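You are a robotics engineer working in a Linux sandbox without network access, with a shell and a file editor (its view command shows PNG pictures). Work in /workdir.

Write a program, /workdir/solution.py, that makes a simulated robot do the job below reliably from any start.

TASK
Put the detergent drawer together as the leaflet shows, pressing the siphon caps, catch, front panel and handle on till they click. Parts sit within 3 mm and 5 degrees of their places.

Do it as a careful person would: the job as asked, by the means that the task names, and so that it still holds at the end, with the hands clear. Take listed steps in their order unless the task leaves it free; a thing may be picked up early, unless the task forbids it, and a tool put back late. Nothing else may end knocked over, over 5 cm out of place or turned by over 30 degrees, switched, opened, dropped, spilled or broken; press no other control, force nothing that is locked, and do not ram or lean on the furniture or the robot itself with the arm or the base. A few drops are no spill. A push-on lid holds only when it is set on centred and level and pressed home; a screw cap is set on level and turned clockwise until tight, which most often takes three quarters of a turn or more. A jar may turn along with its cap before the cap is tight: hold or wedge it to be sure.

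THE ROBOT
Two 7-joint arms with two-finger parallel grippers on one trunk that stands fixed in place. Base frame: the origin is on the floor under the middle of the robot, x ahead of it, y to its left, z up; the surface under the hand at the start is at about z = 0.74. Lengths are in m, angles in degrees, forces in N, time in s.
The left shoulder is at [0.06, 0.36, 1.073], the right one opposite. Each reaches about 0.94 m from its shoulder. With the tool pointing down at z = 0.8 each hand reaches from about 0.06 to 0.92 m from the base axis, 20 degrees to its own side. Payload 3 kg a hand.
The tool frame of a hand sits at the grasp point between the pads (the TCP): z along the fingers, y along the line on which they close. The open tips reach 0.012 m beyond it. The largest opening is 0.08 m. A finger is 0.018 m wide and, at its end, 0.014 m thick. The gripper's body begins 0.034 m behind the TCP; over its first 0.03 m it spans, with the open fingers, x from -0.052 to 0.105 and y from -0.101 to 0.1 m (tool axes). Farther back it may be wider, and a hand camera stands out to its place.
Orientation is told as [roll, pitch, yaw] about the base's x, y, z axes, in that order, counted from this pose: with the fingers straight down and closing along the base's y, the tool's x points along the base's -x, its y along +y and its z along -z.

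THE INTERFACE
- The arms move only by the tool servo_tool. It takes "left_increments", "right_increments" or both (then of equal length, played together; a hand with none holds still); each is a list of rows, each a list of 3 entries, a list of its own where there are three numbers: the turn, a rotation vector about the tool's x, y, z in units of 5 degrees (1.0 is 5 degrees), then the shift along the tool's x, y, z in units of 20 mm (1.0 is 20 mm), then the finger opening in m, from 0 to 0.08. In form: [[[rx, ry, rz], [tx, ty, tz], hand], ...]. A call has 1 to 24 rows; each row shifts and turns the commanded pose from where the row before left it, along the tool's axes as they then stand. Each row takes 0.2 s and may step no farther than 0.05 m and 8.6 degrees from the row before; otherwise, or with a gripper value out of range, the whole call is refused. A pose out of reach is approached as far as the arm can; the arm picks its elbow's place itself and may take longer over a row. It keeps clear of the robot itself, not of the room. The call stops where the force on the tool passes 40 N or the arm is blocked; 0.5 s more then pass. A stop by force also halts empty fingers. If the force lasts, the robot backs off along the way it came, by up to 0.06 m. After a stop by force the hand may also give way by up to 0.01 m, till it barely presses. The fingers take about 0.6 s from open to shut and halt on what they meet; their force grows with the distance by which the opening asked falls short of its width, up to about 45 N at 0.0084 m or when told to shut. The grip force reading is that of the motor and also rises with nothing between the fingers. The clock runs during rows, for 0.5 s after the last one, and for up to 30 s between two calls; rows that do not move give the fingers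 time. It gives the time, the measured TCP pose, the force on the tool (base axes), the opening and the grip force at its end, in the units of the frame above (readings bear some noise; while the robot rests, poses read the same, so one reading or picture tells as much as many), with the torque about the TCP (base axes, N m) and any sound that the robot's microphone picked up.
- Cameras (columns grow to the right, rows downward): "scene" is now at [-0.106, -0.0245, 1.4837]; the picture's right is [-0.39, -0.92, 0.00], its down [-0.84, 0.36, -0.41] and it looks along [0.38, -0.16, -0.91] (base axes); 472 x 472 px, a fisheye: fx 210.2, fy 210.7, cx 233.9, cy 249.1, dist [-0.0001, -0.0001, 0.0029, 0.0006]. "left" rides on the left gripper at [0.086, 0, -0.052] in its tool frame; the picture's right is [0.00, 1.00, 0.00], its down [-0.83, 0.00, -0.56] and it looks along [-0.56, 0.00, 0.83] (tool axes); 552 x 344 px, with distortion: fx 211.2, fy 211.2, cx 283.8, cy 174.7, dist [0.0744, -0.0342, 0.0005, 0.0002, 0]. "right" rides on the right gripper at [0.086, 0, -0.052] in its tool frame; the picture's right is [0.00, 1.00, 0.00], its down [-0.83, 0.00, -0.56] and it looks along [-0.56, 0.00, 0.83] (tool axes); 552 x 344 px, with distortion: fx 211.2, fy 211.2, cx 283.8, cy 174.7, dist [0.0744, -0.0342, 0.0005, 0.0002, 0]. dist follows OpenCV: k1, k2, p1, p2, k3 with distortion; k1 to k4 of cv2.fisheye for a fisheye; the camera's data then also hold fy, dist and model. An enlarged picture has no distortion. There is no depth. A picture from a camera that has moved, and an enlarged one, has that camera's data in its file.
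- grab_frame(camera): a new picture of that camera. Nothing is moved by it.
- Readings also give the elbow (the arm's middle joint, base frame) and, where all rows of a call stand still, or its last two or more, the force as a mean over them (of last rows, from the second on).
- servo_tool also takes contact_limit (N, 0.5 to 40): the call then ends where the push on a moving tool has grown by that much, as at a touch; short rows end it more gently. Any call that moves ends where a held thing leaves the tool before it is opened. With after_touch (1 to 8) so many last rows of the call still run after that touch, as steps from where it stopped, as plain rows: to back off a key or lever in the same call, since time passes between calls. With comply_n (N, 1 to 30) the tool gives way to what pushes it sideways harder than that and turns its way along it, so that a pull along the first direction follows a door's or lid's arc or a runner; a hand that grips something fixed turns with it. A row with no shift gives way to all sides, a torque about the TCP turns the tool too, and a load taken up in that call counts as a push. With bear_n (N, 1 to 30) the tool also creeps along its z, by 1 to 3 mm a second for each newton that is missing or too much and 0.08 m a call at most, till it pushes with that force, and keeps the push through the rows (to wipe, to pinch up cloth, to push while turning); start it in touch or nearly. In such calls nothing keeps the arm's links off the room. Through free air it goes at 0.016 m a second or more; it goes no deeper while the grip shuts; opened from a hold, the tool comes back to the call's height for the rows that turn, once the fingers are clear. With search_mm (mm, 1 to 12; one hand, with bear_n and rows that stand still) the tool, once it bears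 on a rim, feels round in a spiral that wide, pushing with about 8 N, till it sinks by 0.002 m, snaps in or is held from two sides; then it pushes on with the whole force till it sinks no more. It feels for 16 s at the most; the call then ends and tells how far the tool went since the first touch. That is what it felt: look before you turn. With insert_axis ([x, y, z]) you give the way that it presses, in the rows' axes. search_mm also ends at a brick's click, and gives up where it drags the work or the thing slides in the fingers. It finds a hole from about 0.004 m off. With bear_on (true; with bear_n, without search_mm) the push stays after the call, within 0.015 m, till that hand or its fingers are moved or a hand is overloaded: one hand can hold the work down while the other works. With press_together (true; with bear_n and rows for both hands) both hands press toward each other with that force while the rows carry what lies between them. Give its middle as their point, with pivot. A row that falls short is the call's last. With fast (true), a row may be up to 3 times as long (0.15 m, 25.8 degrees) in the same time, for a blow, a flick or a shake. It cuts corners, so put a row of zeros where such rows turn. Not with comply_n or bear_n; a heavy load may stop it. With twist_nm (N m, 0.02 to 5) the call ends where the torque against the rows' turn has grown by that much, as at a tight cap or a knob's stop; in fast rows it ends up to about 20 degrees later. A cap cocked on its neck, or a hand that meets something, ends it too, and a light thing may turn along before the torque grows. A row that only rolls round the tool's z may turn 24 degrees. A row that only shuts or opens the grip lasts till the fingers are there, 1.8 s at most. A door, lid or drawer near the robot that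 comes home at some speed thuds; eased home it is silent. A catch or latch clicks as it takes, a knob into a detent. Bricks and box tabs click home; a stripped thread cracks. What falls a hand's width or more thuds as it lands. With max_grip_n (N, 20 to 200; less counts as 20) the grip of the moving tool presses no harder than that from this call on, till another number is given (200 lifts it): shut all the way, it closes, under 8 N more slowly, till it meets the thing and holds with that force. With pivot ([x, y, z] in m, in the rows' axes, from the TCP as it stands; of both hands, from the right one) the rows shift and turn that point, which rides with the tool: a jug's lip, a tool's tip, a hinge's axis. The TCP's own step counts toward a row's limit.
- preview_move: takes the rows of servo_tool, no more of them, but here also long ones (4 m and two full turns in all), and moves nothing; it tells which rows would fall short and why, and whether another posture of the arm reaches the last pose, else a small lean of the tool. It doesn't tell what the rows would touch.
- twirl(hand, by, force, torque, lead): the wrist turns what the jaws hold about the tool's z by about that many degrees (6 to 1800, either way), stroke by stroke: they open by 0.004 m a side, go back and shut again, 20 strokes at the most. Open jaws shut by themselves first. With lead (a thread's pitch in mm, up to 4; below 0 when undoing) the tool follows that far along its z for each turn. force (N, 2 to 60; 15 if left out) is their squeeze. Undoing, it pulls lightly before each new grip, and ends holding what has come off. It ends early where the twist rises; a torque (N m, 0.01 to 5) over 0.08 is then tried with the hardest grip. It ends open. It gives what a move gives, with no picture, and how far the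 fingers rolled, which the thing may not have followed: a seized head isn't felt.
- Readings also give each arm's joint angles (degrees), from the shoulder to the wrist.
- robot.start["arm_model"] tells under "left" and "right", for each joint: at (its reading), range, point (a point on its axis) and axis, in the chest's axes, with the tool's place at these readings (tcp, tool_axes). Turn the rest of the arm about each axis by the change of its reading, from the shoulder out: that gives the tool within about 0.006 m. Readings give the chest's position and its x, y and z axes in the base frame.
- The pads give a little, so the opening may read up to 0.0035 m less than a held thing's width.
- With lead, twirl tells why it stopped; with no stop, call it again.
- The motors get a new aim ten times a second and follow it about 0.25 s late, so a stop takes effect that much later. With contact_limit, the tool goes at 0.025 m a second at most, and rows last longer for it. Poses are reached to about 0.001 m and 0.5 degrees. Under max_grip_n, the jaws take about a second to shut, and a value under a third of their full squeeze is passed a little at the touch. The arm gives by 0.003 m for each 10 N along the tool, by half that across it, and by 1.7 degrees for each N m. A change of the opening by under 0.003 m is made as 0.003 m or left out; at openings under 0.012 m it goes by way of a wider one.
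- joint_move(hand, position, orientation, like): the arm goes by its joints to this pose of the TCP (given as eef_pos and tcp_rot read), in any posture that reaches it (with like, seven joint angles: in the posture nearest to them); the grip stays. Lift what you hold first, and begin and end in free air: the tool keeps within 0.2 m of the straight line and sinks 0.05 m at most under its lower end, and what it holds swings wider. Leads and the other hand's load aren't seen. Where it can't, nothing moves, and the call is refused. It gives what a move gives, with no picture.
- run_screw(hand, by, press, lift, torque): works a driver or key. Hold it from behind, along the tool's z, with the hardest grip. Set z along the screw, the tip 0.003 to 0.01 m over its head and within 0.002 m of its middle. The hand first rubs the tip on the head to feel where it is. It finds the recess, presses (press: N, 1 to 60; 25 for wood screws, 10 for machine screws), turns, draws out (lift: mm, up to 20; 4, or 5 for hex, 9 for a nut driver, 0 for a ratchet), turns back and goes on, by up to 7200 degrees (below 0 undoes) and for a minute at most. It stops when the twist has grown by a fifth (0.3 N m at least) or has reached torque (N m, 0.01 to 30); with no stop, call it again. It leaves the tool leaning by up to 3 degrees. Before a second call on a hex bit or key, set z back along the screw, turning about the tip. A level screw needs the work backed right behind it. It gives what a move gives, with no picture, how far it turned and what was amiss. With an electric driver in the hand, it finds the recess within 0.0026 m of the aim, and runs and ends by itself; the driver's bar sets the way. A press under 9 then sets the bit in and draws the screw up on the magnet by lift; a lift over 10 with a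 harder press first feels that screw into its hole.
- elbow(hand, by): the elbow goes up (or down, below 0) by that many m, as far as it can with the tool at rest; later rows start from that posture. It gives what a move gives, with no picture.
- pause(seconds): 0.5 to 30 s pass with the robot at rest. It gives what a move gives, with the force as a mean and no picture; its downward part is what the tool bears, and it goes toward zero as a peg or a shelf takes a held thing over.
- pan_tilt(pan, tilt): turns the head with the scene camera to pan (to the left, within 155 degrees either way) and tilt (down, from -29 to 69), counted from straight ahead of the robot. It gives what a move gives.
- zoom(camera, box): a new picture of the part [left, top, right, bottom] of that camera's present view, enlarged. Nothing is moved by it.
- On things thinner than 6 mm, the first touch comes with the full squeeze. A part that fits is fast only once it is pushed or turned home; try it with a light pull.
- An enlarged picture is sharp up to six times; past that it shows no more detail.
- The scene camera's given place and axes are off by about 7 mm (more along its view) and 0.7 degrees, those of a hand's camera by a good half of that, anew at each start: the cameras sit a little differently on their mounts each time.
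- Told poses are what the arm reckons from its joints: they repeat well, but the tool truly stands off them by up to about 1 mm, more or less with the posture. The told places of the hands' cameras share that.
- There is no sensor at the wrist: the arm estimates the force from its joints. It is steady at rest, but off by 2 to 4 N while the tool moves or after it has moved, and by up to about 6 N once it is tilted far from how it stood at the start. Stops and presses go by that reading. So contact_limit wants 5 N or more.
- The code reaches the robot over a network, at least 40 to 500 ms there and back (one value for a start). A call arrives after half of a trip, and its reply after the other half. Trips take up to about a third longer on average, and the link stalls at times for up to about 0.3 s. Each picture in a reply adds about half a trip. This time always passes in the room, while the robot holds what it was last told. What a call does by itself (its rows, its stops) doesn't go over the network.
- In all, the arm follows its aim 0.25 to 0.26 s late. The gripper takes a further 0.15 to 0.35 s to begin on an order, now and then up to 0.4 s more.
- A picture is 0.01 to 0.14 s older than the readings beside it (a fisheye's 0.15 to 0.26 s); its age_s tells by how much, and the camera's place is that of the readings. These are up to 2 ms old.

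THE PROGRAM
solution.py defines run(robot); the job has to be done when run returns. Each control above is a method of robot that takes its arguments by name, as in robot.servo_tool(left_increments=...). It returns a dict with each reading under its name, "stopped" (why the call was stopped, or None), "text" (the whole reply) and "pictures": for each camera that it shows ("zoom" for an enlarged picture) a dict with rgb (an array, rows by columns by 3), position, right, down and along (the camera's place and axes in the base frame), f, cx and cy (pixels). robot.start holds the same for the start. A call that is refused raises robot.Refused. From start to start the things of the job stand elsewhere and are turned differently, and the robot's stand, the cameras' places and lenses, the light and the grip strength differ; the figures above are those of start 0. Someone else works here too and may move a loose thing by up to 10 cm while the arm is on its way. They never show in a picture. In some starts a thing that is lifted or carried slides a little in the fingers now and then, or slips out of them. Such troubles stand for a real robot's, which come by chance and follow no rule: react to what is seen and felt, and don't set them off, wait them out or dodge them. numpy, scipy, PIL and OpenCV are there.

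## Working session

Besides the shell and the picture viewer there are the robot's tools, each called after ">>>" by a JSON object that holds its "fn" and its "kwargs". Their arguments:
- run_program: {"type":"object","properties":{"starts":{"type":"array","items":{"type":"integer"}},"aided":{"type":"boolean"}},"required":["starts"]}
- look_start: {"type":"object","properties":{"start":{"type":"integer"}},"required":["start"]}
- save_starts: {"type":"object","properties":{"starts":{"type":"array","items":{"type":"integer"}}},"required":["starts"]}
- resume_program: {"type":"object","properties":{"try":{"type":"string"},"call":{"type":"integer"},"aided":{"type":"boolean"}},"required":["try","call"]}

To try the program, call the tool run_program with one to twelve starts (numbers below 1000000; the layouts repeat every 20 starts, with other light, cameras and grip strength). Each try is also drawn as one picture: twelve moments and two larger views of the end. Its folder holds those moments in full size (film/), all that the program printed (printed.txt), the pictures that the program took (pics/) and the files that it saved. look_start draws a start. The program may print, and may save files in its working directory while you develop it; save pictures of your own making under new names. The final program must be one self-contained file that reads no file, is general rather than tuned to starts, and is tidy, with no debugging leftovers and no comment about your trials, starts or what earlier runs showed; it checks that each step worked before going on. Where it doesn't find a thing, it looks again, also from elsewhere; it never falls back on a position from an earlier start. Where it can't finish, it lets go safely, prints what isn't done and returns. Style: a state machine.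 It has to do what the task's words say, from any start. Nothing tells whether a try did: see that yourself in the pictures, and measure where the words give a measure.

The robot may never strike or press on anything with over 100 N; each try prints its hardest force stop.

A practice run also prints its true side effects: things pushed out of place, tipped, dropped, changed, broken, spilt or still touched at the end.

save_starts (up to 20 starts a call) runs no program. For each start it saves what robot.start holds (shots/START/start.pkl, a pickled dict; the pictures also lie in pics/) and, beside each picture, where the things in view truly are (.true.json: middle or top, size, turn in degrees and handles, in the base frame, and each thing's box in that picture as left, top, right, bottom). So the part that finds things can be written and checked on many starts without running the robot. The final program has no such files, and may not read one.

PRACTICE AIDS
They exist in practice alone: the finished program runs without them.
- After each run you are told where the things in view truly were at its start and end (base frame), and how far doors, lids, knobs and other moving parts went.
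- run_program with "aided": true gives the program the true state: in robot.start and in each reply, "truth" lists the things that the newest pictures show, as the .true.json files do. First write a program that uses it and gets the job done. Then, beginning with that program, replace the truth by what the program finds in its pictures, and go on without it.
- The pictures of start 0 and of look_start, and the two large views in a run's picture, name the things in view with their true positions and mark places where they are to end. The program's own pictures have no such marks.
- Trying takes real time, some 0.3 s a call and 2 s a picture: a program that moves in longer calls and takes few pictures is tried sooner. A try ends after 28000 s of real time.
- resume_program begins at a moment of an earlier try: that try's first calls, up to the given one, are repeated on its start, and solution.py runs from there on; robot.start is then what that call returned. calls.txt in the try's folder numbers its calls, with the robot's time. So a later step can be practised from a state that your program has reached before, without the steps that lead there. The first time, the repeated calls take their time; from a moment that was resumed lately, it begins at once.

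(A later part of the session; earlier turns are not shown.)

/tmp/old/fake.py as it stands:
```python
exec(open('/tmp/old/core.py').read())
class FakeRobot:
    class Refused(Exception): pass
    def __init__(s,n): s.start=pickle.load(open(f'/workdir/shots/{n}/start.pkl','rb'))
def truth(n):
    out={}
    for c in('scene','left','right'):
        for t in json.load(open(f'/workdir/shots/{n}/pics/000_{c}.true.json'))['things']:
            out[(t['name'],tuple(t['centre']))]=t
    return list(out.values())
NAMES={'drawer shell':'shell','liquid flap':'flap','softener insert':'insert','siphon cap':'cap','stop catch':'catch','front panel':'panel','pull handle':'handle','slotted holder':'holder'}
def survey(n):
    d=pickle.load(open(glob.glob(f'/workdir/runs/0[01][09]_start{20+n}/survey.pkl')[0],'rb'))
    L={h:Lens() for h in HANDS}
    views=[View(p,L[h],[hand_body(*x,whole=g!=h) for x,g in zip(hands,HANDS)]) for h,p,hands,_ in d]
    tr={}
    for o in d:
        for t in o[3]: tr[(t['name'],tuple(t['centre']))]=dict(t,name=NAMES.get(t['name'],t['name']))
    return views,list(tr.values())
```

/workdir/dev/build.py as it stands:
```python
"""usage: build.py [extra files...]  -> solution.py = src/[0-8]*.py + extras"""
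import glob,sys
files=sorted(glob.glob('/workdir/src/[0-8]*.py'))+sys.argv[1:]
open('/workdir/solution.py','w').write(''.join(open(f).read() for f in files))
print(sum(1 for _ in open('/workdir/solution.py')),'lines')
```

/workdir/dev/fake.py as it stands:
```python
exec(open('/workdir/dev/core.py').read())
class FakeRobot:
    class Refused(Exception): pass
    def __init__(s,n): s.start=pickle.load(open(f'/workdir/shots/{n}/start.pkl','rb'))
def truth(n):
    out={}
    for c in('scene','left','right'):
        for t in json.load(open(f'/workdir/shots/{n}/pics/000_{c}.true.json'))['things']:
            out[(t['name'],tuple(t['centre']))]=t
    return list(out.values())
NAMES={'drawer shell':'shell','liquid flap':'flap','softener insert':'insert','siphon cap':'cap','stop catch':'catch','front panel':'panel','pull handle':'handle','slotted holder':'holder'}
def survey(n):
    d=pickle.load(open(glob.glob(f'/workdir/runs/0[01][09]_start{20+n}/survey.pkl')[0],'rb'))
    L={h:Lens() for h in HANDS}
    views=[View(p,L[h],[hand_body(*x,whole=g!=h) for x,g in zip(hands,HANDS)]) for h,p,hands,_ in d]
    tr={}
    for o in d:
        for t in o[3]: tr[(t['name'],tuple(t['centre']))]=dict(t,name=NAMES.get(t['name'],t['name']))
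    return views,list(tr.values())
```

```bash
cd /workdir; cat src/37_search.py src/40_arms.py; cat dev/t_plan.py dev/t_case.py dev/log.py
```

```text
FACES = Rotation.create_group("O")      # the turns that bring a box onto each of its faces


class Clues:
    """The signs of a fallen part in one view: its colour and the edges that nothing known accounts for.
    The view is laid flat on the table, so that a point shows where the ray from the eye through it lands."""
    SLANTS = 8

    def __init__(self, view, colour, known, place):
        self.eye = view.pose()[:3, 3]
        view.explain(known)
        alike = [body for body in known if body.shape.colour == colour]
        self.chart = chart = Chart([view], alike, place[:2], (0.25, 0.25), 1.4 * MM, 2 * MM)
        points = np.dstack([chart.grid, np.full(chart.grid.shape[:2], TABLE)])
        self.colour = np.nan_to_num(2 * chart.layers(colour)[0] - 1)

        share = [np.max([body.blocks(row, self.eye) for body in known], 0) for row in np.array_split(points[::2, ::2].reshape(-1, 3), 8)]
        share = np.concatenate(share).reshape(points[::2, ::2].shape[:2]).repeat(2, 0).repeat(2, 1)[:len(points), :len(points)]
        pixels, depth = view.project(points)
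        seen = view.inside(pixels, 3) & (depth > 0.02) & (view.sample(pixels, view.covered([], 0)) == 0)
        self.floor = np.where(seen, TABLE + share * (self.eye[2] - TABLE) - 3 * MM, np.inf)

        flat = np.log(view.sample(pixels)) @ np.array([[1, 1, 1], [-2, -4, 6]], np.float32).T / 3
        flat[..., 1] = cv2.GaussianBlur(flat[..., 1], (0, 0), 0.8)
        flat = 1.5 * (flat - cv2.GaussianBlur(flat, (0, 0), 2.5))
        slope = sum(cv2.Sobel(flat, cv2.CV_32F, *order) * way / 4 for order, way in (((0, 1), 1), ((1, 0), 1j)))
        doubled = (slope ** 2).sum(2)
        steep, slant = np.sqrt(np.abs(doubled)), (np.angle(doubled) + np.pi) / 2
        strength = seen * (steep > 0.75 * cv2.dilate(steep, np.ones((5, 5)))) * steep ** 2 / (steep ** 2 + 0.08 ** 2)
        strength *= view.sample(pixels, view.unexplained)
        self.edges = {}
        for reach in (5, 2):
            layers = [(strength * np.cos(slant - k * np.pi / self.SLANTS) ** 8).astype(np.float32) for k in range(self.SLANTS)]
            grown = [cv2.dilate(layer, np.ones((reach + 1 - reach % 2,) * 2)) for layer in layers]
            self.edges[reach] = np.array([cv2.GaussianBlur(layer, (0, 0), reach / 2) for layer in grown])

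    def cells(self, points):
        rays = points - self.eye.astype(points.dtype)
        stretch = np.float32(TABLE - self.eye[2]) / np.minimum(rays[..., 2:], -0.01)
        return (rays[..., :2] * stretch + (self.eye[:2] - self.chart.grid[0, 0]).astype(points.dtype)) / self.chart.cell

    def lookup(self, points):
        """The cells in which the points show, and whether nothing known hides them."""
        cells = self.cells(points)
        rows, columns = np.moveaxis((cells + 0.5).astype(np.int32).clip(0, len(self.floor) - 1), -1, 0)
        return cells, (rows, columns), points[..., 2] > self.floor[rows, columns]


class Room:
    """How far the points round a place are from the table and the known bodies, kept in a grid."""
    CELL, SIZE, FAR = 2 * MM, (260, 260, 60), 0.01

    def __init__(self, known, place):
        self.first = np.r_[place[:2] - self.CELL * self.SIZE[0] / 2, TABLE - self.FAR]
        self.grid = np.minimum(np.zeros(self.SIZE, np.float32) + np.arange(self.SIZE[2]) * self.CELL - self.FAR, self.FAR)
        for body in known:
            low, high = self.cells(body.corners().min(0) - self.FAR), self.cells(body.corners().max(0) + self.FAR)
            for layer in range(low[2], high[2] + 1):
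                cells = np.mgrid[low[0]:high[0] + 1, low[1]:high[1] + 1, layer:layer + 1].reshape(3, -1)
                self.grid[*cells] = np.minimum(self.grid[*cells], body.distance(self.first + cells.T * self.CELL))

    def cells(self, points):
        return ((points - self.first) / self.CELL + 0.5).astype(np.int32).clip(0, np.array(self.SIZE) - 1)

    def distance(self, points):
        return self.grid[*np.moveaxis(self.cells(points), -1, 0)]


class Search:
    """Finds a part that may lie in any way, by trying many poses and improving the best ones."""

    def __init__(self, shape, views, known, place):
        self.shape, self.place, self.random = shape, place, np.random.default_rng(0)
        self.clues = [Clues(view, shape.colour, known, place) for view in views]
        self.room = Room(known, place)
        self.faces, self.normals, self.area = shape.surface(110, self.random)
        sharp = np.flatnonzero(shape.sharp)
        self.edges = sharp[np.linspace(0, len(sharp) - 1, 90).astype(int)]
        self.length = shape.step * len(sharp) / 90

    def merits(self, rotations, centres, reach):
        """For each pose, the area (m2) of the clues that speak for it, less those against it."""
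        shape, turned = self.shape, rotations.transpose(0, 2, 1).astype(np.float32)

        def placed(points):
            return (points - shape.middle).astype(np.float32) @ turned + centres[:, None].astype(np.float32)
        faces, edges = placed(self.faces), placed(shape.points[self.edges])
        onward = placed(shape.points[self.edges] + 3 * MM * shape.tangents[self.edges])
        room = self.room.distance(np.hstack([faces, edges]))
        sunk, afloat = np.maximum(-room - 0.5 * MM, 0).mean(1), np.maximum(room.min(1) - 2 * MM, 0)
        merit = -(150 * sunk + afloat) * shape.radius * len(self.clues)
        for clue in self.clues:
            toward = unit(((clue.eye - centres)[:, None] @ rotations)[:, 0]).astype(np.float32)
            _, index, shown = clue.lookup(faces)
            merit = merit + self.area * (shown * clue.colour[index] * np.maximum(toward @ self.normals.T, 0)).sum(1)
            cells, index, shown = clue.lookup(edges)
            along = clue.cells(onward) - cells
            slant = np.round(np.arctan2(along[..., 1], along[..., 0]) * clue.SLANTS / np.pi).astype(int) % clue.SLANTS
            rim = (toward @ shape.one[self.edges].T > 0) != (toward @ shape.two[self.edges].T > 0)
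            merit = merit + 8 * MM * self.length * (shown * rim * (clue.edges[reach][slant, *index] - 0.15)).sum(1)
        return merit

    def merit(self, body):
        return self.merits(body.pose[None, :3, :3], body.centre()[None], 2)[0]

    def draw(self, count):
        """Random rotations and centres, more of them where the part's colour shows. Most lie on a face, or nearly."""
        random, shape = self.random, self.shape
        spots = np.r_[self.place[:2], TABLE] + random.uniform((-0.15, -0.15, 0), (0.15, 0.15, 0.075), (10 * count, 3))
        promise = 0.0
        for clue in self.clues:
            _, index, shown = clue.lookup(spots)
            promise = promise + np.where(shown, clue.colour[index], -0.15)
        weights = np.exp(8 * np.minimum(promise / len(self.clues), 0.5))
        centres = random.choice(spots, count, p=weights / weights.sum()) + random.normal(0, 0.1 * shape.radius, (count, 3))
        tips = random.normal(0, 1, (count, 3)) * random.choice((0, 0.15, 2), (count, 1))
        yaws = np.outer(random.uniform(0, 2 * np.pi, count), (0, 0, 1))
        rotations = (Rotation.from_rotvec(tips) * Rotation.from_rotvec(yaws) * FACES[random.integers(24, size=count)]).as_matrix()
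        lowest = TABLE + 4.5 * MM - (rotations[:, 2] @ (shape.corners - shape.middle).T).min(1)
        centres[:, 2] = np.where(random.random(count) < 0.6, lowest, np.maximum(centres[:, 2], lowest))
        return rotations, centres

    def guesses(self):
        """The poses found, as bodies, the best first."""
        random, radius = self.random, self.shape.radius
        draws = [self.draw(5000) for _ in range(16)]
        merits = np.concatenate([self.merits(*draw, 5) for draw in draws])
        rotations, centres = (np.concatenate(batches) for batches in zip(*draws))
        for kept, stride, reach in ((600, 0.2, 5), (300, 0.1, 5), (150, 0.06, 5), (100, 0.03, 2)):
            best = np.argsort(-merits)[:kept]
            rotations, centres = rotations[best], centres[best]
            for _ in range(7):
                steps = random.normal(0, stride, (kept, 8, 6)) * random.uniform(0.2, 1, (kept, 8, 1)) * (np.arange(8) > 0)[:, None]
                rotations = Rotation.from_rotvec(steps[..., 3:].reshape(-1, 3)).as_matrix() @ rotations.repeat(8, 0)
                centres = (centres[:, None] + 0.5 * radius * steps[..., :3]).reshape(-1, 3)
                merits = self.merits(rotations, centres, reach)
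                best = merits.reshape(kept, 8).argmax(1) + 8 * np.arange(kept)
                rotations, centres, merits = rotations[best], centres[best], merits[best]
        poses = np.tile(np.eye(4), (len(merits), 1, 1))
        poses[:, :3, :3], poses[:, :3, 3] = rotations, centres - rotations @ self.shape.middle
        return [Body(self.shape, poses[i]) for i in np.argsort(-merits)]


# ---------------------------------------------------------------- the arms

DOWN = turn("y", 180)
CAMERA_IN_TOOL = np.array([0.086, 0.0, -0.052])
OPEN, SHUT = 0.08, 0.8 * MM
PAD, TIP = 3.5 * MM, 12.3 * MM      # how far the pads' middle and the fingertips lie beyond the TCP
HAND_BALLS = np.array([(0, 0, -210, 75), (0, 0, -130, 60), (0, 60, -70, 55), (0, -60, -70, 55),
                       (90, 0, -65, 40), (0, 0, 0, 60)]) * MM


def tool_pose(position, yaw, pitch=0.0):
    return shift(*position) @ turn("z", yaw) @ DOWN @ turn("y", pitch)


@functools.cache
def hand_shape(opening_mm, whole):
    """The fingers in the tool frame; with the gripper, camera and wrist if the whole hand is wanted."""
    g = opening_mm / 2
    tip = box((-9.5, 9.5), (g, g + 14), (-5, 12.3))
    shank = prism([(g + 6, -5), (g + 14, -5), (g + 25, -23), (g + 25, -34), (g + 10, -34), (g + 10, -20)], "x", (-10.5, 10.5))
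    palm = prism(mirrored([(20, -34), (32, -70), (32, -105)]), "y", (-103, 103))
    camera = prism([(76, -60), (94, -46), (114, -72), (96, -87)], "y", (-21, 21))
    bracket = prism([(88, -66), (88, -80), (30, -102), (30, -86)], "y", (-10, 10))
    plug = box((-53, -28), (-22, 22), (-88, -41))
    wrist = round_piece([(48, -105), (48, -260)], sides=8)
    return Shape(both(tip, "y") + both(shank, "y") + [palm, camera, bracket, plug, wrist] * whole, step=8.0)


def hand_body(pose, opening, whole=True):
    return Body(hand_shape(round(opening / MM), whole), pose)


def clearance(body, others, limit=0.03):
    """About how far the body stays from the others, told up to the limit."""
    least, centre = limit, body.centre()
    for other in others:
        if np.linalg.norm(other.centre() - centre) - other.shape.radius - body.shape.radius < least:
            for a, b in ((body.shape, other.shape), (other.shape, body.shape)):
                relative = inv(other.pose) @ body.pose if a is body.shape else inv(body.pose) @ other.pose
                points = apply(relative, a.outline)
                points = points[((points > b.low - least) & (points < b.high + least)).all(1)]
                if len(points):
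                    least = min(least, b.distance(points).min())
            if least < 0:
                break
    return least


class Slipped(Exception):
    """A hand has lost what it held."""


class Arm:
    """One arm: its readings, its kinematics and its basic moves."""

    def __init__(self, rig, name):
        self.rig, self.name, self.lens = rig, name, Lens()
        self.side = 1 if name == "left" else -1
        model, chest = rig.readings["arm_model"][name], np.array(rig.readings["chest position"])
        self.axes, self.joint_points = unit(np.array(model["axis"])), np.array(model["point"]) + chest
        self.rest, self.limits = np.radians(model["at"]), np.array(model["range"])
        self.rest_tool = shift(*(model["tcp"] + chest))
        self.rest_tool[:3, :3] = np.array(model["tool_axes"]).T
        self.shoulder = self.joint_points[0]
        self.parking = tool_pose((0.42, 0.5 * self.side, 1.05), 0)
        self.read()
        self.aim, self.opening, self.load, self.sight = self.pose, OPEN, None, None

    def read(self):
        def reading(what):
            return np.array(self.rig.readings[f"{self.name}_{what}"], float)
        self.pose = shift(*reading("eef_pos"))
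        self.pose[:3, :3] = Rotation.from_euler("xyz", reading("tcp_rot"), degrees=True).as_matrix() @ DOWN[:3, :3]
        self.width, self.joints = float(reading("grip_width")), reading("joint angles")

    def hand(self, whole=True):
        return hand_body(self.pose, self.width, whole)

    def bearing(self, point):
        return np.degrees(np.arctan2(point[..., 1] - self.shoulder[1], point[..., 0] - self.shoulder[0]))

    def distance_to(self, point):
        return np.linalg.norm((np.asarray(point) - self.shoulder)[..., :2], axis=-1)

    def lean_and_yaw(self, poses):
        """Splits orientations into a lean (rotation vector) and a yaw counted the way the wrist can turn."""
        along = poses[..., :3, 2]
        axis = np.stack([along[..., 1], -along[..., 0], 0 * along[..., 0]], -1)
        lean = unit(axis) * np.arccos(np.clip(-along[..., 2:], -1, 1))
        ahead = Rotation.from_rotvec(-lean).apply(-poses[..., :3, 0])
        lowest = self.bearing(poses[..., :3, 3]) - 45 * self.side - 180
        return lean, (np.degrees(np.arctan2(ahead[..., 1], ahead[..., 0])) - lowest) % 360 + lowest

    def _chain(self, joints):
        rotation, position = np.tile(np.eye(3), (len(joints), 1, 1)), np.zeros((len(joints), 3))
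        axes, points = [], []
        for axis, point, angle in zip(self.axes, self.joint_points, (joints - self.rest).T):
            axes.append(rotation @ axis)
            points.append(rotation @ point + position)
            cross = np.cross(np.eye(3), axis)
            angle = angle[:, None, None]
            rotation = rotation @ (np.eye(3) + np.sin(angle) * cross + (1 - np.cos(angle)) * (cross @ cross))
            position = points[-1] - rotation @ point
        tip = rotation @ self.rest_tool[:3, 3] + position
        return tip, rotation @ self.rest_tool[:3, :3], np.stack(axes, 1), np.stack(points, 1)

    def solve(self, poses):
        """Joint angles with the elbow up for each pose, and a strain that grows toward the arm's limits."""
        poses = np.asarray(poses).reshape(-1, 4, 4)
        bearing = self.bearing(poses[:, :3, 3])
        joints = np.tile([0.0, 15, 0, 120, 0, 45, 0], (len(poses), 1))
        joints[:, 0], joints[:, 6] = -self.side * bearing, self.side * (self.lean_and_yaw(poses)[1] - bearing)
        joints, ease = np.radians(joints), np.array([1, 1, 0.1, 1, 1, 1, 1])
        low, high = np.radians(np.maximum(self.limits[:, 0], [-180, -180, -180, 30, -180, -180, -360])), np.radians(self.limits[:, 1])
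        for _ in range(22):
            tip, rotation, axes, points = self._chain(joints)
            miss = np.c_[poses[:, :3, 3] - tip, 0.1 * np.cross(rotation, poses[:, :3, :3], axis=1).sum(2)]
            slope = np.concatenate([np.cross(axes, tip[:, None] - points), 0.2 * axes], 2) * ease[:, None]
< truncated lines 264-311 >
... @ twist(step * s) for a, step in zip(path, steps) for s in np.linspace(0, 1, 12)]
                self.aim = min(passed, key=lambda pose: np.dot(gap(pose, self.pose), (1, MM)))
            distance, angle = gap(self.aim, self.pose)
            strayed = (distance > 0.012 or angle > 5) and (stopped or not options)
            if strayed or "now the measured one" in (stopped or ""):
                self.aim, stopped = self.pose, stopped or "fell short"
            self.rig.check_loads()
            if stopped:
                return stopped
        return None

    def glide(self, goal, step=0.045, **options):
        return self.play(self.between(self.aim, goal, step), **options)

    def home_in(self, goal):
        """A short move through free air that also makes up for a drift between the aim and the tool."""
        for _ in range(3):
            if stopped := self.glide(goal, 0.02):
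                return stopped
            distance, angle = gap(goal, self.pose)
            near = distance < 0.9 * MM and angle < 0.45
            self.aim = self.aim @ twist(untwist(inv(self.aim) @ self.pose) * (0.25 if near else 0.8))
            if near:
                break
        return None

    def lower(self, goal, limit, step=2.5 * MM):
        """A slow move that ends at a touch. Returns how far above the goal the tool then stands."""
        self.glide(goal, step, contact_limit=limit)
        if gap(self.aim, self.pose)[0] > 5 * MM:
            self.glide(self.pose)
        return self.pose[2, 3] - goal[2, 3]

    def grip(self, opening):
        self.opening = float(np.clip(opening, 0, OPEN))
        self.play([self.aim] * 2)

    def drift(self):
        """How far the joints are from the easy posture for the present pose."""
        return np.abs(self.solve(self.aim)[0][0] - self.joints).max()

    def unfold(self, goal):
        """Goes by the joints to the easy posture at a pose high above the table."""
        angles = Rotation.from_matrix(goal[:3, :3] @ DOWN[:3, :3]).as_euler("xyz", degrees=True)
        with contextlib.suppress(self.rig.robot.Refused):
            self.rig.call("joint_move", hand=self.name, position=goal[:3, 3].tolist(),
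                          orientation=angles.tolist(), like=self.solve(goal)[0][0].tolist())
            self.aim = self.pose

    def look(self, points=None):
        """A new view: the whole picture, or enlarged so that it just holds the points."""
        self.rig.check_loads()
        hands = [arm.hand(whole=arm is not self) for arm in self.rig.arms]
        if points is not None and self.sight:
            whole, pose = self.sight
            pixels = np.clip(whole.project(apply(pose @ inv(self.pose), points))[0], 0, whole.size)
            size = whole.size * np.clip(((np.ptp(pixels, axis=0) + 6) / whole.size).max(), 1 / 6, 1)
            corner = np.clip((pixels.min(0) + pixels.max(0) - size) / 2, 0, whole.size - size)
            if size[0] < 0.92 * whole.size[0]:
                frame = np.round(np.r_[corner, corner + size]).astype(int).tolist()
                return View(self.rig.call("zoom", camera=self.name, box=frame)["pictures"]["zoom"], self.lens, hands)
        view = View(self.rig.call("grab_frame", camera=self.name)["pictures"][self.name], self.lens, hands)
        self.sight = view, self.pose
        return view


class Rig:
    """The robot: its latest readings, its two arms and the clicks that it has heard."""

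    def __init__(self, robot):
        self.robot, self.readings, self.clicks = robot, dict(robot.start), 0
        self.arms = [Arm(self, name) for name in HANDS]

    def call(self, control, **arguments):
        reply = getattr(self.robot, control)(**arguments)
        self.readings.update(reply)
        for arm in self.arms:
            arm.read()
        self.clicks += bool(re.search(r"heard:.*(snap|click)", reply["text"]))
        return reply

    def check_loads(self):
        if any(arm.load and arm.width < SHUT for arm in self.arms):
            raise Slipped

    def other(self, arm):
        return self.arms[1 - self.arms.index(arm)]
exec(open('/workdir/dev/fake.py').read())
def load_world(n):
    d=pickle.load(open(f'/workdir/dev/worlds/{n}.pkl','rb')); _,tr=survey(n)
    w=World(); w.table=d['table']; w.leaflet=[Body(SHAPES['leaflet'],p) for p in d['leaflet']]
    T={t['name']:t for t in tr}
    w.shell.pose=on_table(*T['shell']['centre'][:2],T['shell']['yaw'])@shift(0,.0035,0); w.holder.pose=on_table(*T['holder']['centre'][:2],T['holder']['yaw'])
    caps=[t for t in tr if t['name']=='cap']
    for s,p in zip(w.steps,d['parts']):
        if s.kind.stand is None:
            t=T[s.name] if s.name!='cap' else min(caps,key=lambda t:np.hypot(*(p[:2,3]-t['centre'][:2])))
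            if s.name=='cap' or t['tilt']>5:
                b=Body(s.kind.shape,p); b.pose=shift(*(t['centre'][:2]-b.centre()[:2]))@p; s.part=b
            else: s.part=Body(s.kind.shape,on_table(*t['centre'][:2],t['yaw']))
    w.table.clutter=[c for c in w.table.clutter if all(np.linalg.norm((c.centre()-s.part.centre())[:2])>0.05 for s in w.steps)]
    return w
def simulate(n,w,verbose=False):
    rig=Rig(FakeRobot(n)); P=Planner(rig,w); out=[]; t0=time.time()
    for s in w.steps:
        for k in range(6):
            t1=time.time(); m=P.plan(s)
            if m is None: out.append('FAIL '+s.name); break
            body=m.body
            if body is w.shell: out.append('SLIDE(%s %.0f,%.0f,%.0f %.0fs)'%(m.arm.name[0],*((m.goal-w.shell.pose)[:2,3]*100),heading(inv(w.shell.pose)@m.goal),time.time()-t1))
            elif body is not s.part: out.append('CLEAR')
            tag=m.arm.name[0].upper()+'%.0f'%lean_of(body.pose@m.hold)
            if m.then: out.append('HAND(%s %.0f/%.0f)'%(tag,lean_of(m.goal@m.hold),lean_of(m.goal@m.then.hold))); body.pose=m.goal; m=m.then; tag=m.arm.name[0].upper()
            if m.goal is None:
                s.part.carrier=w.shell; s.part.local=m.rest; s.done=True
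                out.append('%s:%s>%.0f'%(s.name[:3],tag,lean_of(s.part.pose@m.hold))+('(%.1f)'%m.cost if m.cost>1.5 else '')); break
            if body is not w.shell: out.append('[%s>%.0f %.2f,%.2f]'%(tag,lean_of(m.goal@m.hold),*m.rest[:2,3]))
            body.pose=m.rest
        if not s.done: s.part.carrier=w.shell; s.part.local=s.seat; s.done=True
    return ' '.join(out)+' %.0fs'%(time.time()-t0)
if __name__=='__main__':
    for n in (map(int,sys.argv[1:]) if len(sys.argv)>1 else range(20)):
        print(n,simulate(n,load_world(n)),flush=True)
"""usage: t_case.py RUN:SNAP:STEPINDEX ...  plans from logged snapshots"""
exec(open('/workdir/dev/replay.py').read())
def describe(m,w):
    if m is None: return 'NO PLAN'
    if m.body is w.shell: return 'slide'
    if not m.width: return 'drag %s %s'%(m.arm.name,((m.goal-m.body.pose)[:2,3]*1e3).round())
    s="%s %s w%.0f lean %.0f hold %s"%([x.name for x in w.steps if x.part is m.body][0],m.arm.name[0],m.width*1e3,lean_of(m.tool()),show(m.hold))
    if m.then: return s+' HAND %.0f/%.0f at %s -> %s %s'%(lean_of(m.goal@m.hold),lean_of(m.goal@m.then.hold),(m.goal[:3,3]*100).round(),show(m.then.hold),'seat early %.0f'%(m.then.early*1e3) if m.then.goal is None else 'down')
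    return s+(' seat early %.0f'%(m.early*1e3) if m.goal is None else ' down '+show(m.rest))
if __name__=='__main__':
  for a in sys.argv[1:]:
    run,snap,idx=a.split(':'); w,P=offline(run,snap); s=w.steps[int(idx)]; t=time.time()
    if s.askew and (np.abs(apply(inv(w.shell.pose),s.part.centre()))<w.shell.shape.high)[:2].all(): s.part.ride(w.shell)
    m=P.plan(s); print(a,s.name,describe(m,w),'easy' if P.limits is EASY else 'TIGHT','%.0fs'%(time.time()-t),flush=True)


# ======== practice logging (not part of the final program)
import pickle, time, traceback, sys
np.set_printoptions(precision=2, suppress=True, linewidth=200)
_LOG = open('log.txt', 'w'); _N = [0]; _J = [None]; _C = [0]
def log(*a): print(*a, file=_LOG, flush=True)
def show(T): return '[%.1f %.1f %.1f | %.1f %.1f %.1f]' % (*(T[:3, 3] * 1000), *Rotation.from_matrix(T[:3, :3]).as_euler('xyz', degrees=True))
def _snapshot(job):
    w = job.world
    def car(b): return None if b.carrier is None else 'shell' if b.carrier is w.shell else 'holder' if b.carrier is w.holder else b.carrier.name
    m = job.move; steps = w.__dict__.setdefault('fixed', list(w.steps))
    return dict(shell=w.shell.pose, holder=w.holder.pose, leaflet=[b.pose for b in w.leaflet], parts=[s.part and (car(s.part), s.part.local, s.part.pose) for s in steps],
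                done=[s.done for s in steps], askew=[s.askew for s in steps], places=[[b.centre() for b in s.places] for s in steps], clutter=w.table and [(c.shape.pieces[0], c.pose) for c in w.table.clutter], lens=[(a.lens.error, a.lens.cast) for a in job.rig.arms], call=_C[0], clicks=job.rig.clicks - job.clicks,
                arms=[(a.aim, a.opening, a.pose, a.width) for a in job.rig.arms], jams=job.jams,
                move=m and (m.arm.name, next((i for i, s in enumerate(steps) if s.part is m.body), -1), m.hold, m.width, m.goal, m.rest, m.ease, m.early, m.opening, m.then and (m.then.hold, m.then.width, m.then.opening, m.then.goal, m.then.rest, m.then.early)))
_look = Arm.look
def look(self, points=None):
    v = _look(self, points); _N[0] += 1; v.n = _N[0]
    pic = dict(rgb=cv2.imencode('.png', v.rgb)[1], position=v.told[:3, 3], right=v.told[:3, 0], down=v.told[:3, 1], along=v.told[:3, 2], f=v.f, cx=v.middle[0], cy=v.middle[1], dist=v.bend)
    pickle.dump(dict(hand=self.name, pic=pic, before=_snapshot(_J[0]), truth=self.rig.readings.get('truth'), state=_S[0]), open('v%03d.pkl' % v.n, 'wb'))
    return v
Arm.look = look
_call = Rig.call
def call(self, control, **k):
    r = _call(self, control, **k); _C[0] += 1
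    if control in ('servo_tool', 'joint_move', 'elbow'):
        h = k.get('hand') or ('left' if 'left_increments' in k else 'right'); a = self.arms[h == 'right']
        heard = [l for l in r['text'].split('\n') if l.startswith('heard')]
        opts = {x: y for x, y in k.items() if 'increments' not in x and control == 'servo_tool'}
        if r['stopped'] or heard or opts or control == 'joint_move':
            log('    c%d' % _C[0], h[0], control[:5], opts, 'z%.1f' % ((a.pose[2, 3] - TABLE) * 1e3), 'F', np.array(r[h + '_contact_force']), 'w%.1f' % (a.width * 1e3), re.sub(r'\(.*?\)|the force on the tool changed by as much as was asked|; the commanded pose now lies.*?got', '', r['stopped'] or '')[:170], *heard)
    return r
Rig.call = call
_play = Arm.play
def play(self, poses, **k):
    r = _play(self, poses, **k)
    if r == 'fell short': log('    FELL SHORT', self.name, show(poses[-1]), show(self.pose), self.joints)
    elif len(poses) > 6 and not k:
        d = np.abs(self.solve(self.aim)[0][0] - self.joints).max()
        if d > 35: log('    posture off', self.name, round(d), self.joints)
    return r
Arm.play = play
_home = Arm.home_in
def home_in(self, goal):
    c = _C[0]; r = _home(self, goal)
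    if _S[0] == 'insert' or _C[0] - c > 2: log('    home', _C[0] - c, show(inv(goal) @ self.pose))
    return r
Arm.home_in = home_in
_fit = fit
def fit(body, views, doubt, others=(), tries=60):
    p = body.pose; s = _fit(body, views, doubt, others, tries)
    if _S[0] not in ('survey', 'search') and tries > 10:
        name = [k for k, x in SHAPES.items() if x is body.shape][0]
        log('    fit', name, [v.n for v in views], '%.2f' % s, show(inv(p) @ body.pose))
    return s
_S = ['']; _W = [0]
_grip = Arm.grip
def grip(self, opening):
    _grip(self, opening)
    if opening == 0: _W[0] = self.width; log('    shut w%.1f' % (self.width * 1e3))
Arm.grip = grip
def _wrap(name):
    f = getattr(Job, name)
    def g(self):
        _S[0] = name; t = time.process_time()
        log('%s %s c%d t%.0f v%d' % (name.upper(), self.step and self.step.name, _C[0], self.rig.readings['t'], _N[0]))
        r = f(self); m = self.move
        if name == 'plan' and m and r in (self.approach, self.drag): log('    move', m.arm.name, self.moved and self.moved.name, 'seat' if m.goal is None else show(m.goal), 'pick', show(m.tool()), 'w%.0f cost %.1f early %.0f' % (m.width * 1e3, m.cost, m.early * 1e3))
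        if name == 'plan' and r == self.approach and m.then: log('    then', show(m.goal @ m.hold), show(m.goal @ m.then.hold), 'take', show(m.then.hold), 'give', show(m.hold), 'early %.0f' % (m.then.early * 1e3))
        if name == 'plan' and r == self.survey: log('    ! no plan')
        if name == 'align' and m.arm.load: log('    in hand', show(m.body.local @ m.hold), 'shell', show(self.world.shell.pose))
        if name in ('insert', 'press') and m.arm.load: log('    part at', show(inv(self.world.shell.pose @ m.rest) @ m.body.pose))
        if name == 'survey': log('    lens', [np.r_[a.lens.error[:3] * 1e3, np.degrees(a.lens.error[3:6])] for a in self.rig.arms], 'shell', show(self.world.shell.pose), [s.part and (s.part.centre()[:2] * 1e3).round().astype(int).tolist() for s in self.world.steps if s.kind.stand is None])
        if time.process_time() - t > 6: log('    cpu %.0f' % (time.process_time() - t))
        if name == 'survey' and self.world.table: pickle.dump(self.world.table.to_edge, open('table.pkl', 'wb'))
        if name == 'grasp' and r == self.approach: log('    ! missed w%.1f' % (_W[0] * 1e3))
        pickle.dump(dict(_snapshot(self), next=r and r.__name__), open('s%03d_%s.pkl' % (_C[0], name), 'wb'))
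        return r
    g.__name__ = name
    setattr(Job, name, g)
for _n in STATES if 'STATES' in globals() else 'survey search put_down plan approach grasp slide drag lift carry hand_over set_down align insert press let_go push check dropped finish give_up'.split(): _wrap(_n)
_find = World.find
def find(self, step, views, place):
    r = _find(self, step, views, place); rig = _J[0].rig
    want = dict(cap='siphon', flap='flap', insert='insert', catch='catch', panel='panel', handle='handle').get(step.name, step.name)
    ts = [t for t in rig.readings.get('truth') or [] if want in t['name']]
    log('    find', step.name, [v.n for v in views], (place * 1e3).round(), r and (show(step.part.pose), (step.part.centre() * 1e3).round(), 'tilt %.0f' % np.degrees(np.arccos(step.part.pose[2, 2]))), 'truth', [(t['centre'], t['yaw'], t['tilt']) for t in ts])
    log('    !', 'not found' if not r else ('in shell' if step.part.carrier else 'askew') if step.askew else 'at seat' if step.part.carrier else 'level')
    return r
World.find = find
_settle = World.settle
def settle(self, views, lenses=()):
    r = _settle(self, views, lenses); log('    settle', np.array(r), 'wobble', np.array([np.linalg.norm(v.wobble[:3]) * 1e3 for v in views])); return r
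World.settle = settle
def run(robot):
    job = _J[0] = Job(robot); t0 = time.time()
    try: job.run(job.survey)
    except Exception: log(traceback.format_exc()); print(traceback.format_exc()[-600:])
    log('END t%.0f calls %d views %d cpu %.0f real %.0f' % (job.rig.readings['t'], _C[0], _N[0], time.process_time(), time.time() - t0))
```

```bash
cd /workdir; python3 dev/build.py dev/log.py; (timeout 550 python3 dev/t_plan.py 0 1 2 3 4 5 6 7 8 9 > /tmp/p0.txt 2>&1 &  timeout 550 python3 dev/t_plan.py 10 11 12 13 14 15 16 17 18 19 > /tmp/p1.txt 2>&1; wait); cat /tmp/p0.txt /tmp/p1.txt
```

```text
2405 lines
0 lon:L0>0 fla:L0>0 sho:L0>0 [L48>37 0.46,-0.03] cap:R0>0 cap:R0>0 ins:R0>0 cat:R8>8(1.7) pan:L0>0 han:R0>0 2s
1 lon:L0>0 fla:L0>0 sho:L0>0 cap:R0>0 cap:R0>0 ins:R0>0 cat:R0>0 pan:L0>0 han:R0>0 1s
2 lon:L0>0 fla:L0>0 sho:L0>0 [R5>5 0.48,0.03] [R40>40 0.52,-0.12] cap:R0>0 cap:R8>8 ins:L0>0 [R30>55 0.55,-0.18] cat:R0>0 pan:L0>0 han:R0>0 3s
3 lon:L0>0 fla:L0>0 sho:R0>0 [R5>5 0.61,-0.49] [R48>37 0.61,-0.51] cap:R0>0 [R5>5 0.61,-0.49] [R48>37 0.61,-0.51] cap:R0>0 ins:R0>0 SLIDE(r -4,-2,0 1s) cat:R0>0 pan:L0>0 han:R8>8(1.6) 4s
4 lon:L0>0 fla:L0>0 sho:L0>0 [R33>52 0.61,-0.30] cap:R0>0 cap:R0>0 ins:R0>0 cat:R0>0 pan:L0>0 han:R0>0 2s
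5 lon:R0>0 fla:L0>0 sho:R0>0 [R3>3 0.48,-0.56] [R48>37 0.49,-0.57] cap:R0>0 cap:R0>0 ins:R0>0 [L30>50 0.64,-0.06] cat:R0>0 pan:L0>0 han:R0>0 2s
6 lon:L0>0 fla:L0>0 sho:R0>0 CLEAR [R0>0 0.64,-0.33] [R5>5 0.54,-0.58] [R48>37 0.55,-0.57] cap:R0>0 cap:R0>0 ins:R0>0 [R45>35 0.61,-0.36] cat:R0>0 pan:L0>0 han:R0>0 5s
7 lon:L0>0 fla:L0>0 sho:L0>0 [L5>5 0.54,0.11] [L48>37 0.55,0.12] cap:L0>0 cap:R0>0 ins:R0>0 cat:R0>0 pan:L8>8 han:R0>0 3s
8 lon:R0>0 fla:R0>0(1.8) sho:R0>0 [R5>5 0.54,-0.55] [R40>40 0.55,-0.57] cap:R0>0 cap:R0>0 ins:R0>0 [R45>35 0.55,-0.06] cat:R0>0 pan:R8>8(1.5) han:R0>0 3s
9 lon:L0>0 fla:L0>0 sho:R0>0 [R48>37 0.61,-0.30] cap:R0>0 [R3>3 0.61,-0.31] [R48>37 0.61,-0.33] cap:R0>0 ins:R0>0 [R0>0 0.61,-0.40] [R30>55 0.61,-0.42] cat:R0>0 pan:L0>0 han:R0>0 3s
10 lon:L0>0 fla:L0>0 sho:L0>0 [R33>48 0.58,-0.21] cap:R0>0 cap:R0>0 ins:R0>0 cat:R0>0 pan:L0>0 han:R0>0 2s
11 lon:L8>8(1.9) SLIDE(r -10,-0,75 1s) fla:L0>0 sho:L0>0 cap:R0>0 cap:R0>0 ins:R0>0 cat:R0>0 SLIDE(r -0,-0,30 0s) pan:L0>0 han:R0>0 3s
12 lon:L0>0 fla:L0>0 sho:L0>0 [R3>3 0.49,0.10] [L33>52 0.52,0.15] cap:L0>0 [L13>13 0.52,0.13] [L48>37 0.52,0.15] cap:L0>0 ins:R0>0 cat:R8>8 pan:L8>8 han:R8>8 4s
13 lon:L0>0 fla:R0>0(2.0) sho:L0>0 cap:R0>0 cap:R0>0 ins:L0>0 [R45>35 0.58,-0.48] cat:R0>0 pan:L0>0 han:R0>0 2s
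14 SLIDE(r -10,12,-0 1s) lon:L0>0 fla:L0>0 sho:L0>0 [L5>5 0.63,0.52] [L33>43 0.64,0.51] cap:L0>0 cap:R0>0 ins:R0>0 cat:R15>15(3.0) pan:L8>8 han:R0>0 3s
15 lon:L0>0 fla:L0>0 sho:L0>0 cap:R0>0 cap:R0>0 ins:R0>0 cat:R0>0 pan:L0>0 han:R0>0 1s
16 lon:L0>0 fla:L0>0 sho:L0>0 [R5>5 0.54,-0.11] [R33>43 0.55,-0.12] cap:R0>0 cap:R8>8 ins:R8>8 cat:R0>0 pan:L15>15(3.8) [R0>0 0.58,-0.15] han:L15>15(4.1) 3s
17 lon:L0>0 fla:L0>0 sho:L0>0 cap:R0>0 cap:R0>0 [R37>37 0.64,-0.42] ins:R0>0 cat:R0>0 pan:L8>8 han:R0>0 2s
18 lon:L0>0 fla:L0>0 sho:L0>0 SLIDE(l -6,-0,0 69s) [R33>52 0.64,-0.30] cap:R0>0 cap:R0>0 ins:R15>15(3.6) [R0>0 0.61,-0.12] cat:L0>0 pan:L0>0 [R23>23 0.64,-0.15] han:R0>0 71s
19 lon:L0>0 fla:L0>0 sho:L0>0 cap:R0>0 [R48>37 0.58,-0.21] cap:R0>0 ins:R0>0 cat:R0>0 pan:L0>0 han:R0>0 2s
```

```bash
cd /workdir; ls runs | sed 's/_start.*//' | uniq -c | tr '\n' ' '; echo; for f in runs/01[5-8]_*/log.txt runs/022_*/log.txt; do grep -E '^[A-Z_]+ ' $f | awk -v f=$f '{if($1=="DROPPED") print f, p2, "|", p1, "|", $0; p2=p1; p1=$0}'; done; cat dev/inject.py; cat dev/summ.py; cat dev/replay.py
```

```text
      1 002       1 003       1 004       1 005       1 006       1 007       1 008      10 009      10 010       1 011       1 012       1 013       4 014       4 015      10 016      12 017       1 018       8 019       1 020       1 021      12 022 
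runs/015_start42/log.txt LIFT catch c186 t341 v44 | CARRY catch c187 t343 v44 | DROPPED catch c188 t348 v44
runs/015_start46/log.txt LIFT cap c103 t206 v26 | CARRY cap c104 t208 v26 | DROPPED cap c105 t209 v26
runs/016_start60/log.txt LIFT short divider c67 t148 v19 | CARRY short divider c68 t150 v19 | DROPPED short divider c70 t155 v19
runs/016_start65/log.txt LIFT short divider c82 t173 v23 | CARRY short divider c83 t175 v23 | DROPPED short divider c84 t176 v23
runs/016_start69/log.txt CARRY cap c137 t328 v33 | SET_DOWN cap c139 t336 v33 | DROPPED cap c143 t341 v34
runs/016_start71/log.txt GRASP short divider c79 t160 v21 | LIFT short divider c82 t166 v21 | DROPPED short divider c83 t167 v21
runs/016_start72/log.txt LIFT long divider c25 t63 v9 | CARRY long divider c26 t65 v9 | DROPPED long divider c29 t73 v9
runs/017_start71/log.txt ALIGN panel c196 t367 v46 | CARRY panel c201 t372 v49 | DROPPED panel c202 t373 v49
runs/022_start113/log.txt LIFT cap c108 t219 v28 | CARRY cap c109 t221 v28 | DROPPED cap c111 t227 v28
runs/022_start113/log.txt LIFT catch c205 t418 v47 | CARRY catch c206 t420 v47 | DROPPED catch c207 t424 v47
runs/022_start116/log.txt LIFT flap c45 t90 v14 | CARRY flap c46 t91 v14 | DROPPED flap c47 t94 v14


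# ======== practice only: opens the fingers on the way, to practise finding a fallen part
import os
_RNG = np.random.default_rng(int(re.search(r'start(\d+)', os.getcwd())[1])); _ASKED = set(); _OPEN_FROM = [None]; _CHANCE = 0.45
_play2, _call2 = Arm.play, Rig.call
def call(self, control, **k):
    if _OPEN_FROM[0] and control == 'servo_tool':
        first, width = _OPEN_FROM[0]; _OPEN_FROM[0] = None
        for row in (k.get('left_increments') or k['right_increments'])[first:]: row[2] = width
    return _call2(self, control, **k)
Rig.call = call
def play(self, poses, **k):
    step = self.load and _J[0].moved
    if step and _S[0] == 'carry' and len(poses) > 7 and step not in _ASKED:
        _ASKED.add(step)
        if _RNG.random() < _CHANCE:
            cut = int(_RNG.integers(3, len(poses))); first = max(cut - 5, 0)
            if first: _play2(self, poses[:first])
            load, self.load = self.load, None
            _OPEN_FROM[0] = (cut - first - 2, min(0.08, self.width + 0.008))
            _play2(self, poses[first:cut]); self.grip(0); self.load = load
            log('    ! let fall %d/%d' % (cut, len(poses)))
            raise Slipped
    return _play2(self, poses, **k)
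Arm.play = play
_give_up = Job.give_up
def give_up(self):
    _give_up(self)
    if self.step and self.calibrated:
        self.step.places = []; self.step.done = True
        return self.plan
Job.give_up = give_up
"""usage: summ.py RUNPREFIX  -> one compact block per run"""
import sys,glob,re
AB=dict(SURVEY='SURVEY',PLAN='p',APPROACH='a',GRASP='g',SLIDE='SLIDE',LIFT='l',CARRY='c',SET_DOWN='D',HAND_OVER='H',ALIGN='A',INSERT='I',PRESS='P',LET_GO='o',PUSH='U',CHECK='k',DROPPED='DROPPED',FINISH='FIN',GIVE_UP='GIVEUP',PUT_DOWN='PUTDOWN')
for d in sorted(glob.glob('/workdir/runs/'+sys.argv[1]+'*')):
    L=open(d+'/log.txt').read().split('\n'); out=[]; cur=None; notes=[]
    for l in L:
        m=re.match(r'([A-Z_]+) (.*?) c(\d+) t(\d+) v(\d+)',l)
        if m:
            if m[2]!=cur: cur=m[2]; out.append(' | %s c%s:'%(cur.split()[0],m[3]))
            a=AB.get(m[1],m[1]); out.append(a if len(a)==1 else ' %s(c%s) '%(a,m[3]))
        elif l.startswith('    move'): out.append('<%s>'%l.split()[1][0].upper())
        elif 'heard: snap' in l: out.append('*')
        elif 'heard' in l: out.append('[%s]'%l.split('heard:')[1].strip())
        elif 'FELL' in l: out.append('[short]')
        elif 'joint' in l: out.append('[J]')
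        elif l.startswith('    !'): out.append('[%s]'%l[5:].strip())
        elif l.startswith('END') or 'Error' in l: notes.append(l)
    s=''.join(out); s=re.sub(r'p<(.)>aglcAI(P\*?ok|oU\*)',r'\1ok',s); s=s.replace('aglcD','D')
    print(d.split('/')[-1],*notes,'\n  ',s[:2500])
exec(open('/workdir/dev/fake.py').read())
class FakeArm:
    def __init__(s,name,st): s.name=name; s.aim,s.opening,s.pose,s.width=st
def restore(snap,layout=None):
    w=World(); w.shell.pose=snap['shell']; w.holder.pose=snap['holder']; w.leaflet=[Body(SHAPES['leaflet'],p) for p in snap['leaflet']]
    w.arms={h:FakeArm(h,a) for h,a in zip(HANDS,snap['arms'])}
    w.lenses={h:Lens(*[x.copy() for x in l]) for h,l in zip(HANDS,snap['lens'])}
    car={None:None,'shell':w.shell,'holder':w.holder,**w.arms}
    for s,p,d in zip(w.steps,snap['parts'],snap['done']):
        s.part=p and Body(s.kind.shape,p[1],car[p[0]]); s.done=d
    for s,a in zip(w.steps,snap.get('askew',[])): s.askew=a
    return w
def load(run,n,lenses=None):
    d=pickle.load(open(glob.glob(f'/workdir/runs/{run}*/v{n:03d}.pkl')[0],'rb')); w=restore(d['before'])
    pic=dict(d['pic'],rgb=cv2.imdecode(d['pic']['rgb'],1))
    v=View(pic,(lenses or w.lenses)[d['hand']],[hand_body(a.pose,a.width,h!=d['hand']) for h,a in w.arms.items()])
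    v.n,v.hand,v.state,v.truth,v.world,v.snap=n,d['hand'],d['state'],d['truth'],w,d['before']
    return v
def everything(w): return w.known()+[s.part for s in w.steps if s.part and s.part not in w.known()]
def offline(run,snap):
    """world + planner from a state snapshot"""
    folder=glob.glob('/workdir/runs/'+run+'*')[0]; d=pickle.load(open(sorted(glob.glob(folder+'/'+snap+'*.pkl'))[0],'rb')); n=int(re.search(r'start(\d+)',folder)[1])%20
    w=restore(d); w.table=t=Table.__new__(Table); t.chart=Chart([]); t.to_edge=np.load(f'/workdir/dev/worlds/edge{n}.npy')
    t.clutter=[Body(Shape([p/MM],step=8.0),pose) for p,pose in d.get('clutter') or []]
    rig=Rig(FakeRobot(n))
    for a,s in zip(rig.arms,d['arms']): a.aim=a.pose=s[0]
    return w,Planner(rig,w)
```

```bash
cd /workdir; sed -n 118,172p src/40_arms.py; cat dev/resume.py dev/pic.py dev/ed.py
```

```text
            tip, rotation, axes, points = self._chain(joints)
            miss = np.c_[poses[:, :3, 3] - tip, 0.1 * np.cross(rotation, poses[:, :3, :3], axis=1).sum(2)]
            slope = np.concatenate([np.cross(axes, tip[:, None] - points), 0.2 * axes], 2) * ease[:, None]
            square = slope.transpose(0, 2, 1) @ slope + 2e-4 * np.eye(6)
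            step = (slope @ np.linalg.solve(square, miss[..., None]))[..., 0] * ease
            joints = np.clip(joints + step / np.maximum(1, np.abs(step).max(1, keepdims=True) / 0.4), low, high)
        joints = np.degrees(joints)
        easy = np.array([[-120, 120], [-35, 75], [-90, 90], [58, 148], [-85, 85], [18, 150], [-185, 95]])
        beyond = np.maximum(np.maximum(easy[:, 0] - joints, joints - easy[:, 1]), 0)
        cramped = np.maximum(np.array([0.32, TABLE + 0.2]) - points[:, 5, ::2], 0)
        strain = ((beyond / 12) ** 2).sum(1) + ((cramped / (0.05, 0.02)) ** 2).sum(1)
        return joints, np.where(np.linalg.norm(miss, axis=1) < 1.5 * MM, strain, np.inf)

    def balls(self, joints):
        """Centres and radii of balls that enclose the forearm, the hand and its load at these joint angles."""
        tip, rotation, _, points = self._chain(np.radians(np.atleast_2d(joints)))
        forearm = np.stack([points[:, 3] * (1 - s) + points[:, 5] * s for s in (0, 0.33, 0.66, 1)], 1)
        hand = HAND_BALLS
        if self.load:
            shape = self.load.shape
            hand = np.vstack([hand, np.c_[apply(self.load.local, box(*zip(shape.low, shape.high))), np.full(8, 0.015)]])
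        centres = np.concatenate([forearm, tip[:, None] + hand[:, :3] @ rotation.transpose(0, 2, 1)], 1)
        return centres, np.r_[np.full(4, 0.075), hand[:, 3]]

    def apart(self, joints):
        """How far this arm stays from the other one at each of these postures."""
        other = self.rig.other(self)
        (mine, radii), (theirs, other_radii) = self.balls(joints), other.balls(other.joints)
        return (np.linalg.norm(mine[:, :, None] - theirs[0], axis=-1) - radii[:, None] - other_radii).min((1, 2))

    def between(self, start, goal, step=0.045, angle=8.0):
        """Poses from start to goal along a straight line, the goal included."""
        (lean_a, yaw_a), (lean_b, yaw_b) = self.lean_and_yaw(start), self.lean_and_yaw(goal)
        distance, direct = gap(start, goal)
        if direct < 10:
            yaw_b = yaw_a + (yaw_b - yaw_a + 180) % 360 - 180
        swing = np.hypot(yaw_b - yaw_a, np.degrees(np.linalg.norm(lean_b - lean_a))) * 1.05
        count = max(1, int(np.ceil(max(distance / step, swing / angle))))
        return [twist(np.r_[start[:3, 3] + (goal - start)[:3, 3] * s, lean_a + (lean_b - lean_a) * s])
                @ turn("z", yaw_a + (yaw_b - yaw_a) * s) @ DOWN for s in np.arange(1, count + 1) / count]

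    def play(self, poses, **options):
        """Sends the poses as rows. Returns why they were stopped, or None."""
        for first in range(0, len(poses), 24):
            path = [self.aim] + poses[first:first + 24]
            steps = [untwist(inv(a) @ b) for a, b in itertools.pairwise(path)]
            rows = [[(np.degrees(s[3:]) / 5).tolist(), (s[:3] / 0.02).tolist(), self.opening] for s in steps]
            stopped = self.rig.call("servo_tool", **{f"{self.name}_increments": rows}, **options)["stopped"]
            self.aim = path[-1]
            if stopped:
                passed = [a @ twist(step * s) for a, step in zip(path, steps) for s in np.linspace(0, 1, 12)]
                self.aim = min(passed, key=lambda pose: np.dot(gap(pose, self.pose), (1, MM)))
            distance, angle = gap(self.aim, self.pose)
            strayed = (distance > 0.012 or angle > 5) and (stopped or not options)
            if strayed or "now the measured one" in (stopped or ""):


# ======== practice only: goes on from a snapshot of an earlier try (dev/resume_at.txt: "RUN SNAPSHOT [STATE]")
import glob
def restore_job(robot, run, snap):
    folder = glob.glob('/workdir/runs/' + run + '*')[0]; d = pickle.load(open(glob.glob(folder + '/' + snap + '*.pkl')[0], 'rb'))
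    first = pickle.load(open('/workdir/shots/%d/start.pkl' % (int(re.search(r'start(\d+)', folder)[1]) % 20), 'rb'))
    class R:
        Refused = robot.Refused; start = {**first, **robot.start}
        def __getattr__(s, k): return getattr(robot, k)
    job = _J[0] = Job(R()); w = job.world; job.calibrated = True; _C[0] = d['call']; job.jams = d['jams']; job.clicks = -d['clicks']
    w.shell.pose, w.holder.pose, w.leaflet = d['shell'], d['holder'], [Body(SHAPES['leaflet'], p) for p in d['leaflet']]
    w.table = t = Table.__new__(Table); t.chart = Chart([])
    files = glob.glob(folder + '/table.pkl')
    t.to_edge = pickle.load(open(files[0], 'rb')) if files else np.load('/workdir/dev/worlds/edge%d.npy' % (int(re.search(r'start(\d+)', folder)[1]) % 20))
    t.clutter = [Body(Shape([p / MM], step=8.0), pose) for p, pose in d['clutter']]
    arms = dict(zip(HANDS, job.rig.arms)); car = {None: None, 'shell': w.shell, 'holder': w.holder, **arms}
    for a, l, s in zip(job.rig.arms, d['lens'], d['arms']): a.lens.error, a.lens.cast = l; a.aim, a.opening = s[:2]
    for s, p, done, askew, places in zip(w.steps, d['parts'], d['done'], d['askew'], d['places']):
        s.put(p and Body(s.kind.shape, p[1], car[p[0]]), askew); s.done = done
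        s.places = [Body(s.kind.shape, shift(*(c - s.kind.shape.middle))) for c in places]
        if p and p[0] in arms: arms[p[0]].load = s.part
    w.fixed = list(w.steps)
    if m := d['move']:
        m = tuple(m) + (np.eye(4), 0.0)[len(m) - 6:]
        job.move = Move(arms[m[0]], w.steps[m[1]].part if m[1] >= 0 else w.shell, m[2], m[6], m[3], m[8] if len(m) > 8 else m[3] + 0.012, 0, m[4], m[5], m[7])
        if len(m) > 9 and (t := m[9]): job.move.then = Move(job.rig.other(job.move.arm), job.move.body, t[0], np.eye(4), t[1], t[2], 0, *t[3:])
    return job, d.get('next')
def run(robot):
    words = open('/workdir/dev/resume_at.txt').read().split(); t0 = time.time()
    job, state = restore_job(robot, *words[:2]); state = words[2] if len(words) > 2 else state
    try:
        if state == 'test': exec(open('/workdir/dev/resume_test.py').read(), globals(), dict(job=job))
        else: job.run(getattr(job, state))
    except Exception: log(traceback.format_exc()); print(traceback.format_exc()[-600:])
    log('END t%.0f calls %d views %d cpu %.0f real %.0f' % (job.rig.readings['t'], _C[0], _N[0], time.process_time(), time.time() - t0))
"""usage: pic.py RUN n[,n..] [stepindex|x,y,z] [size]  -> /tmp/o.png, crops of logged views with the model drawn in"""
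exec(open('/workdir/dev/replay.py').read())
ims=[]; run=sys.argv[1]; size=int(sys.argv[4]) if len(sys.argv)>4 else 220
for n in sys.argv[2].split(','):
    v=load(run,int(n)); w=v.world
    if len(sys.argv)>3:
        c=np.array([float(x) for x in sys.argv[3].split(',')]) if ',' in sys.argv[3] else w.steps[int(sys.argv[3])].part.centre()
        p=v.project(c[None])[0][0]; im=cv2.resize(cv2.getRectSubPix(np.ascontiguousarray(v.rgb),(size,size*3//4),tuple(map(float,p))),(440,330),interpolation=cv2.INTER_CUBIC)
    else: im=np.ascontiguousarray(v.rgb)
    cv2.putText(im,n,(3,12),0,0.45,(255,255,0),1); ims.append(im)
pack(ims,'/tmp/o.png',1330)
def sub(p,*pairs):
    p='/workdir/'+p; s=open(p).read()
    for a,b in zip(pairs[::2],pairs[1::2]):
        assert a in s,(p,a)
        s=s.replace(a,b)
    open(p,'w').write(s)
def between(p,a,b,new):
    p='/workdir/'+p; s=open(p).read(); i=s.index(a); j=s.index(b,i+1) if b else len(s)
    open(p,'w').write(s[:i]+new+s[j:])
```

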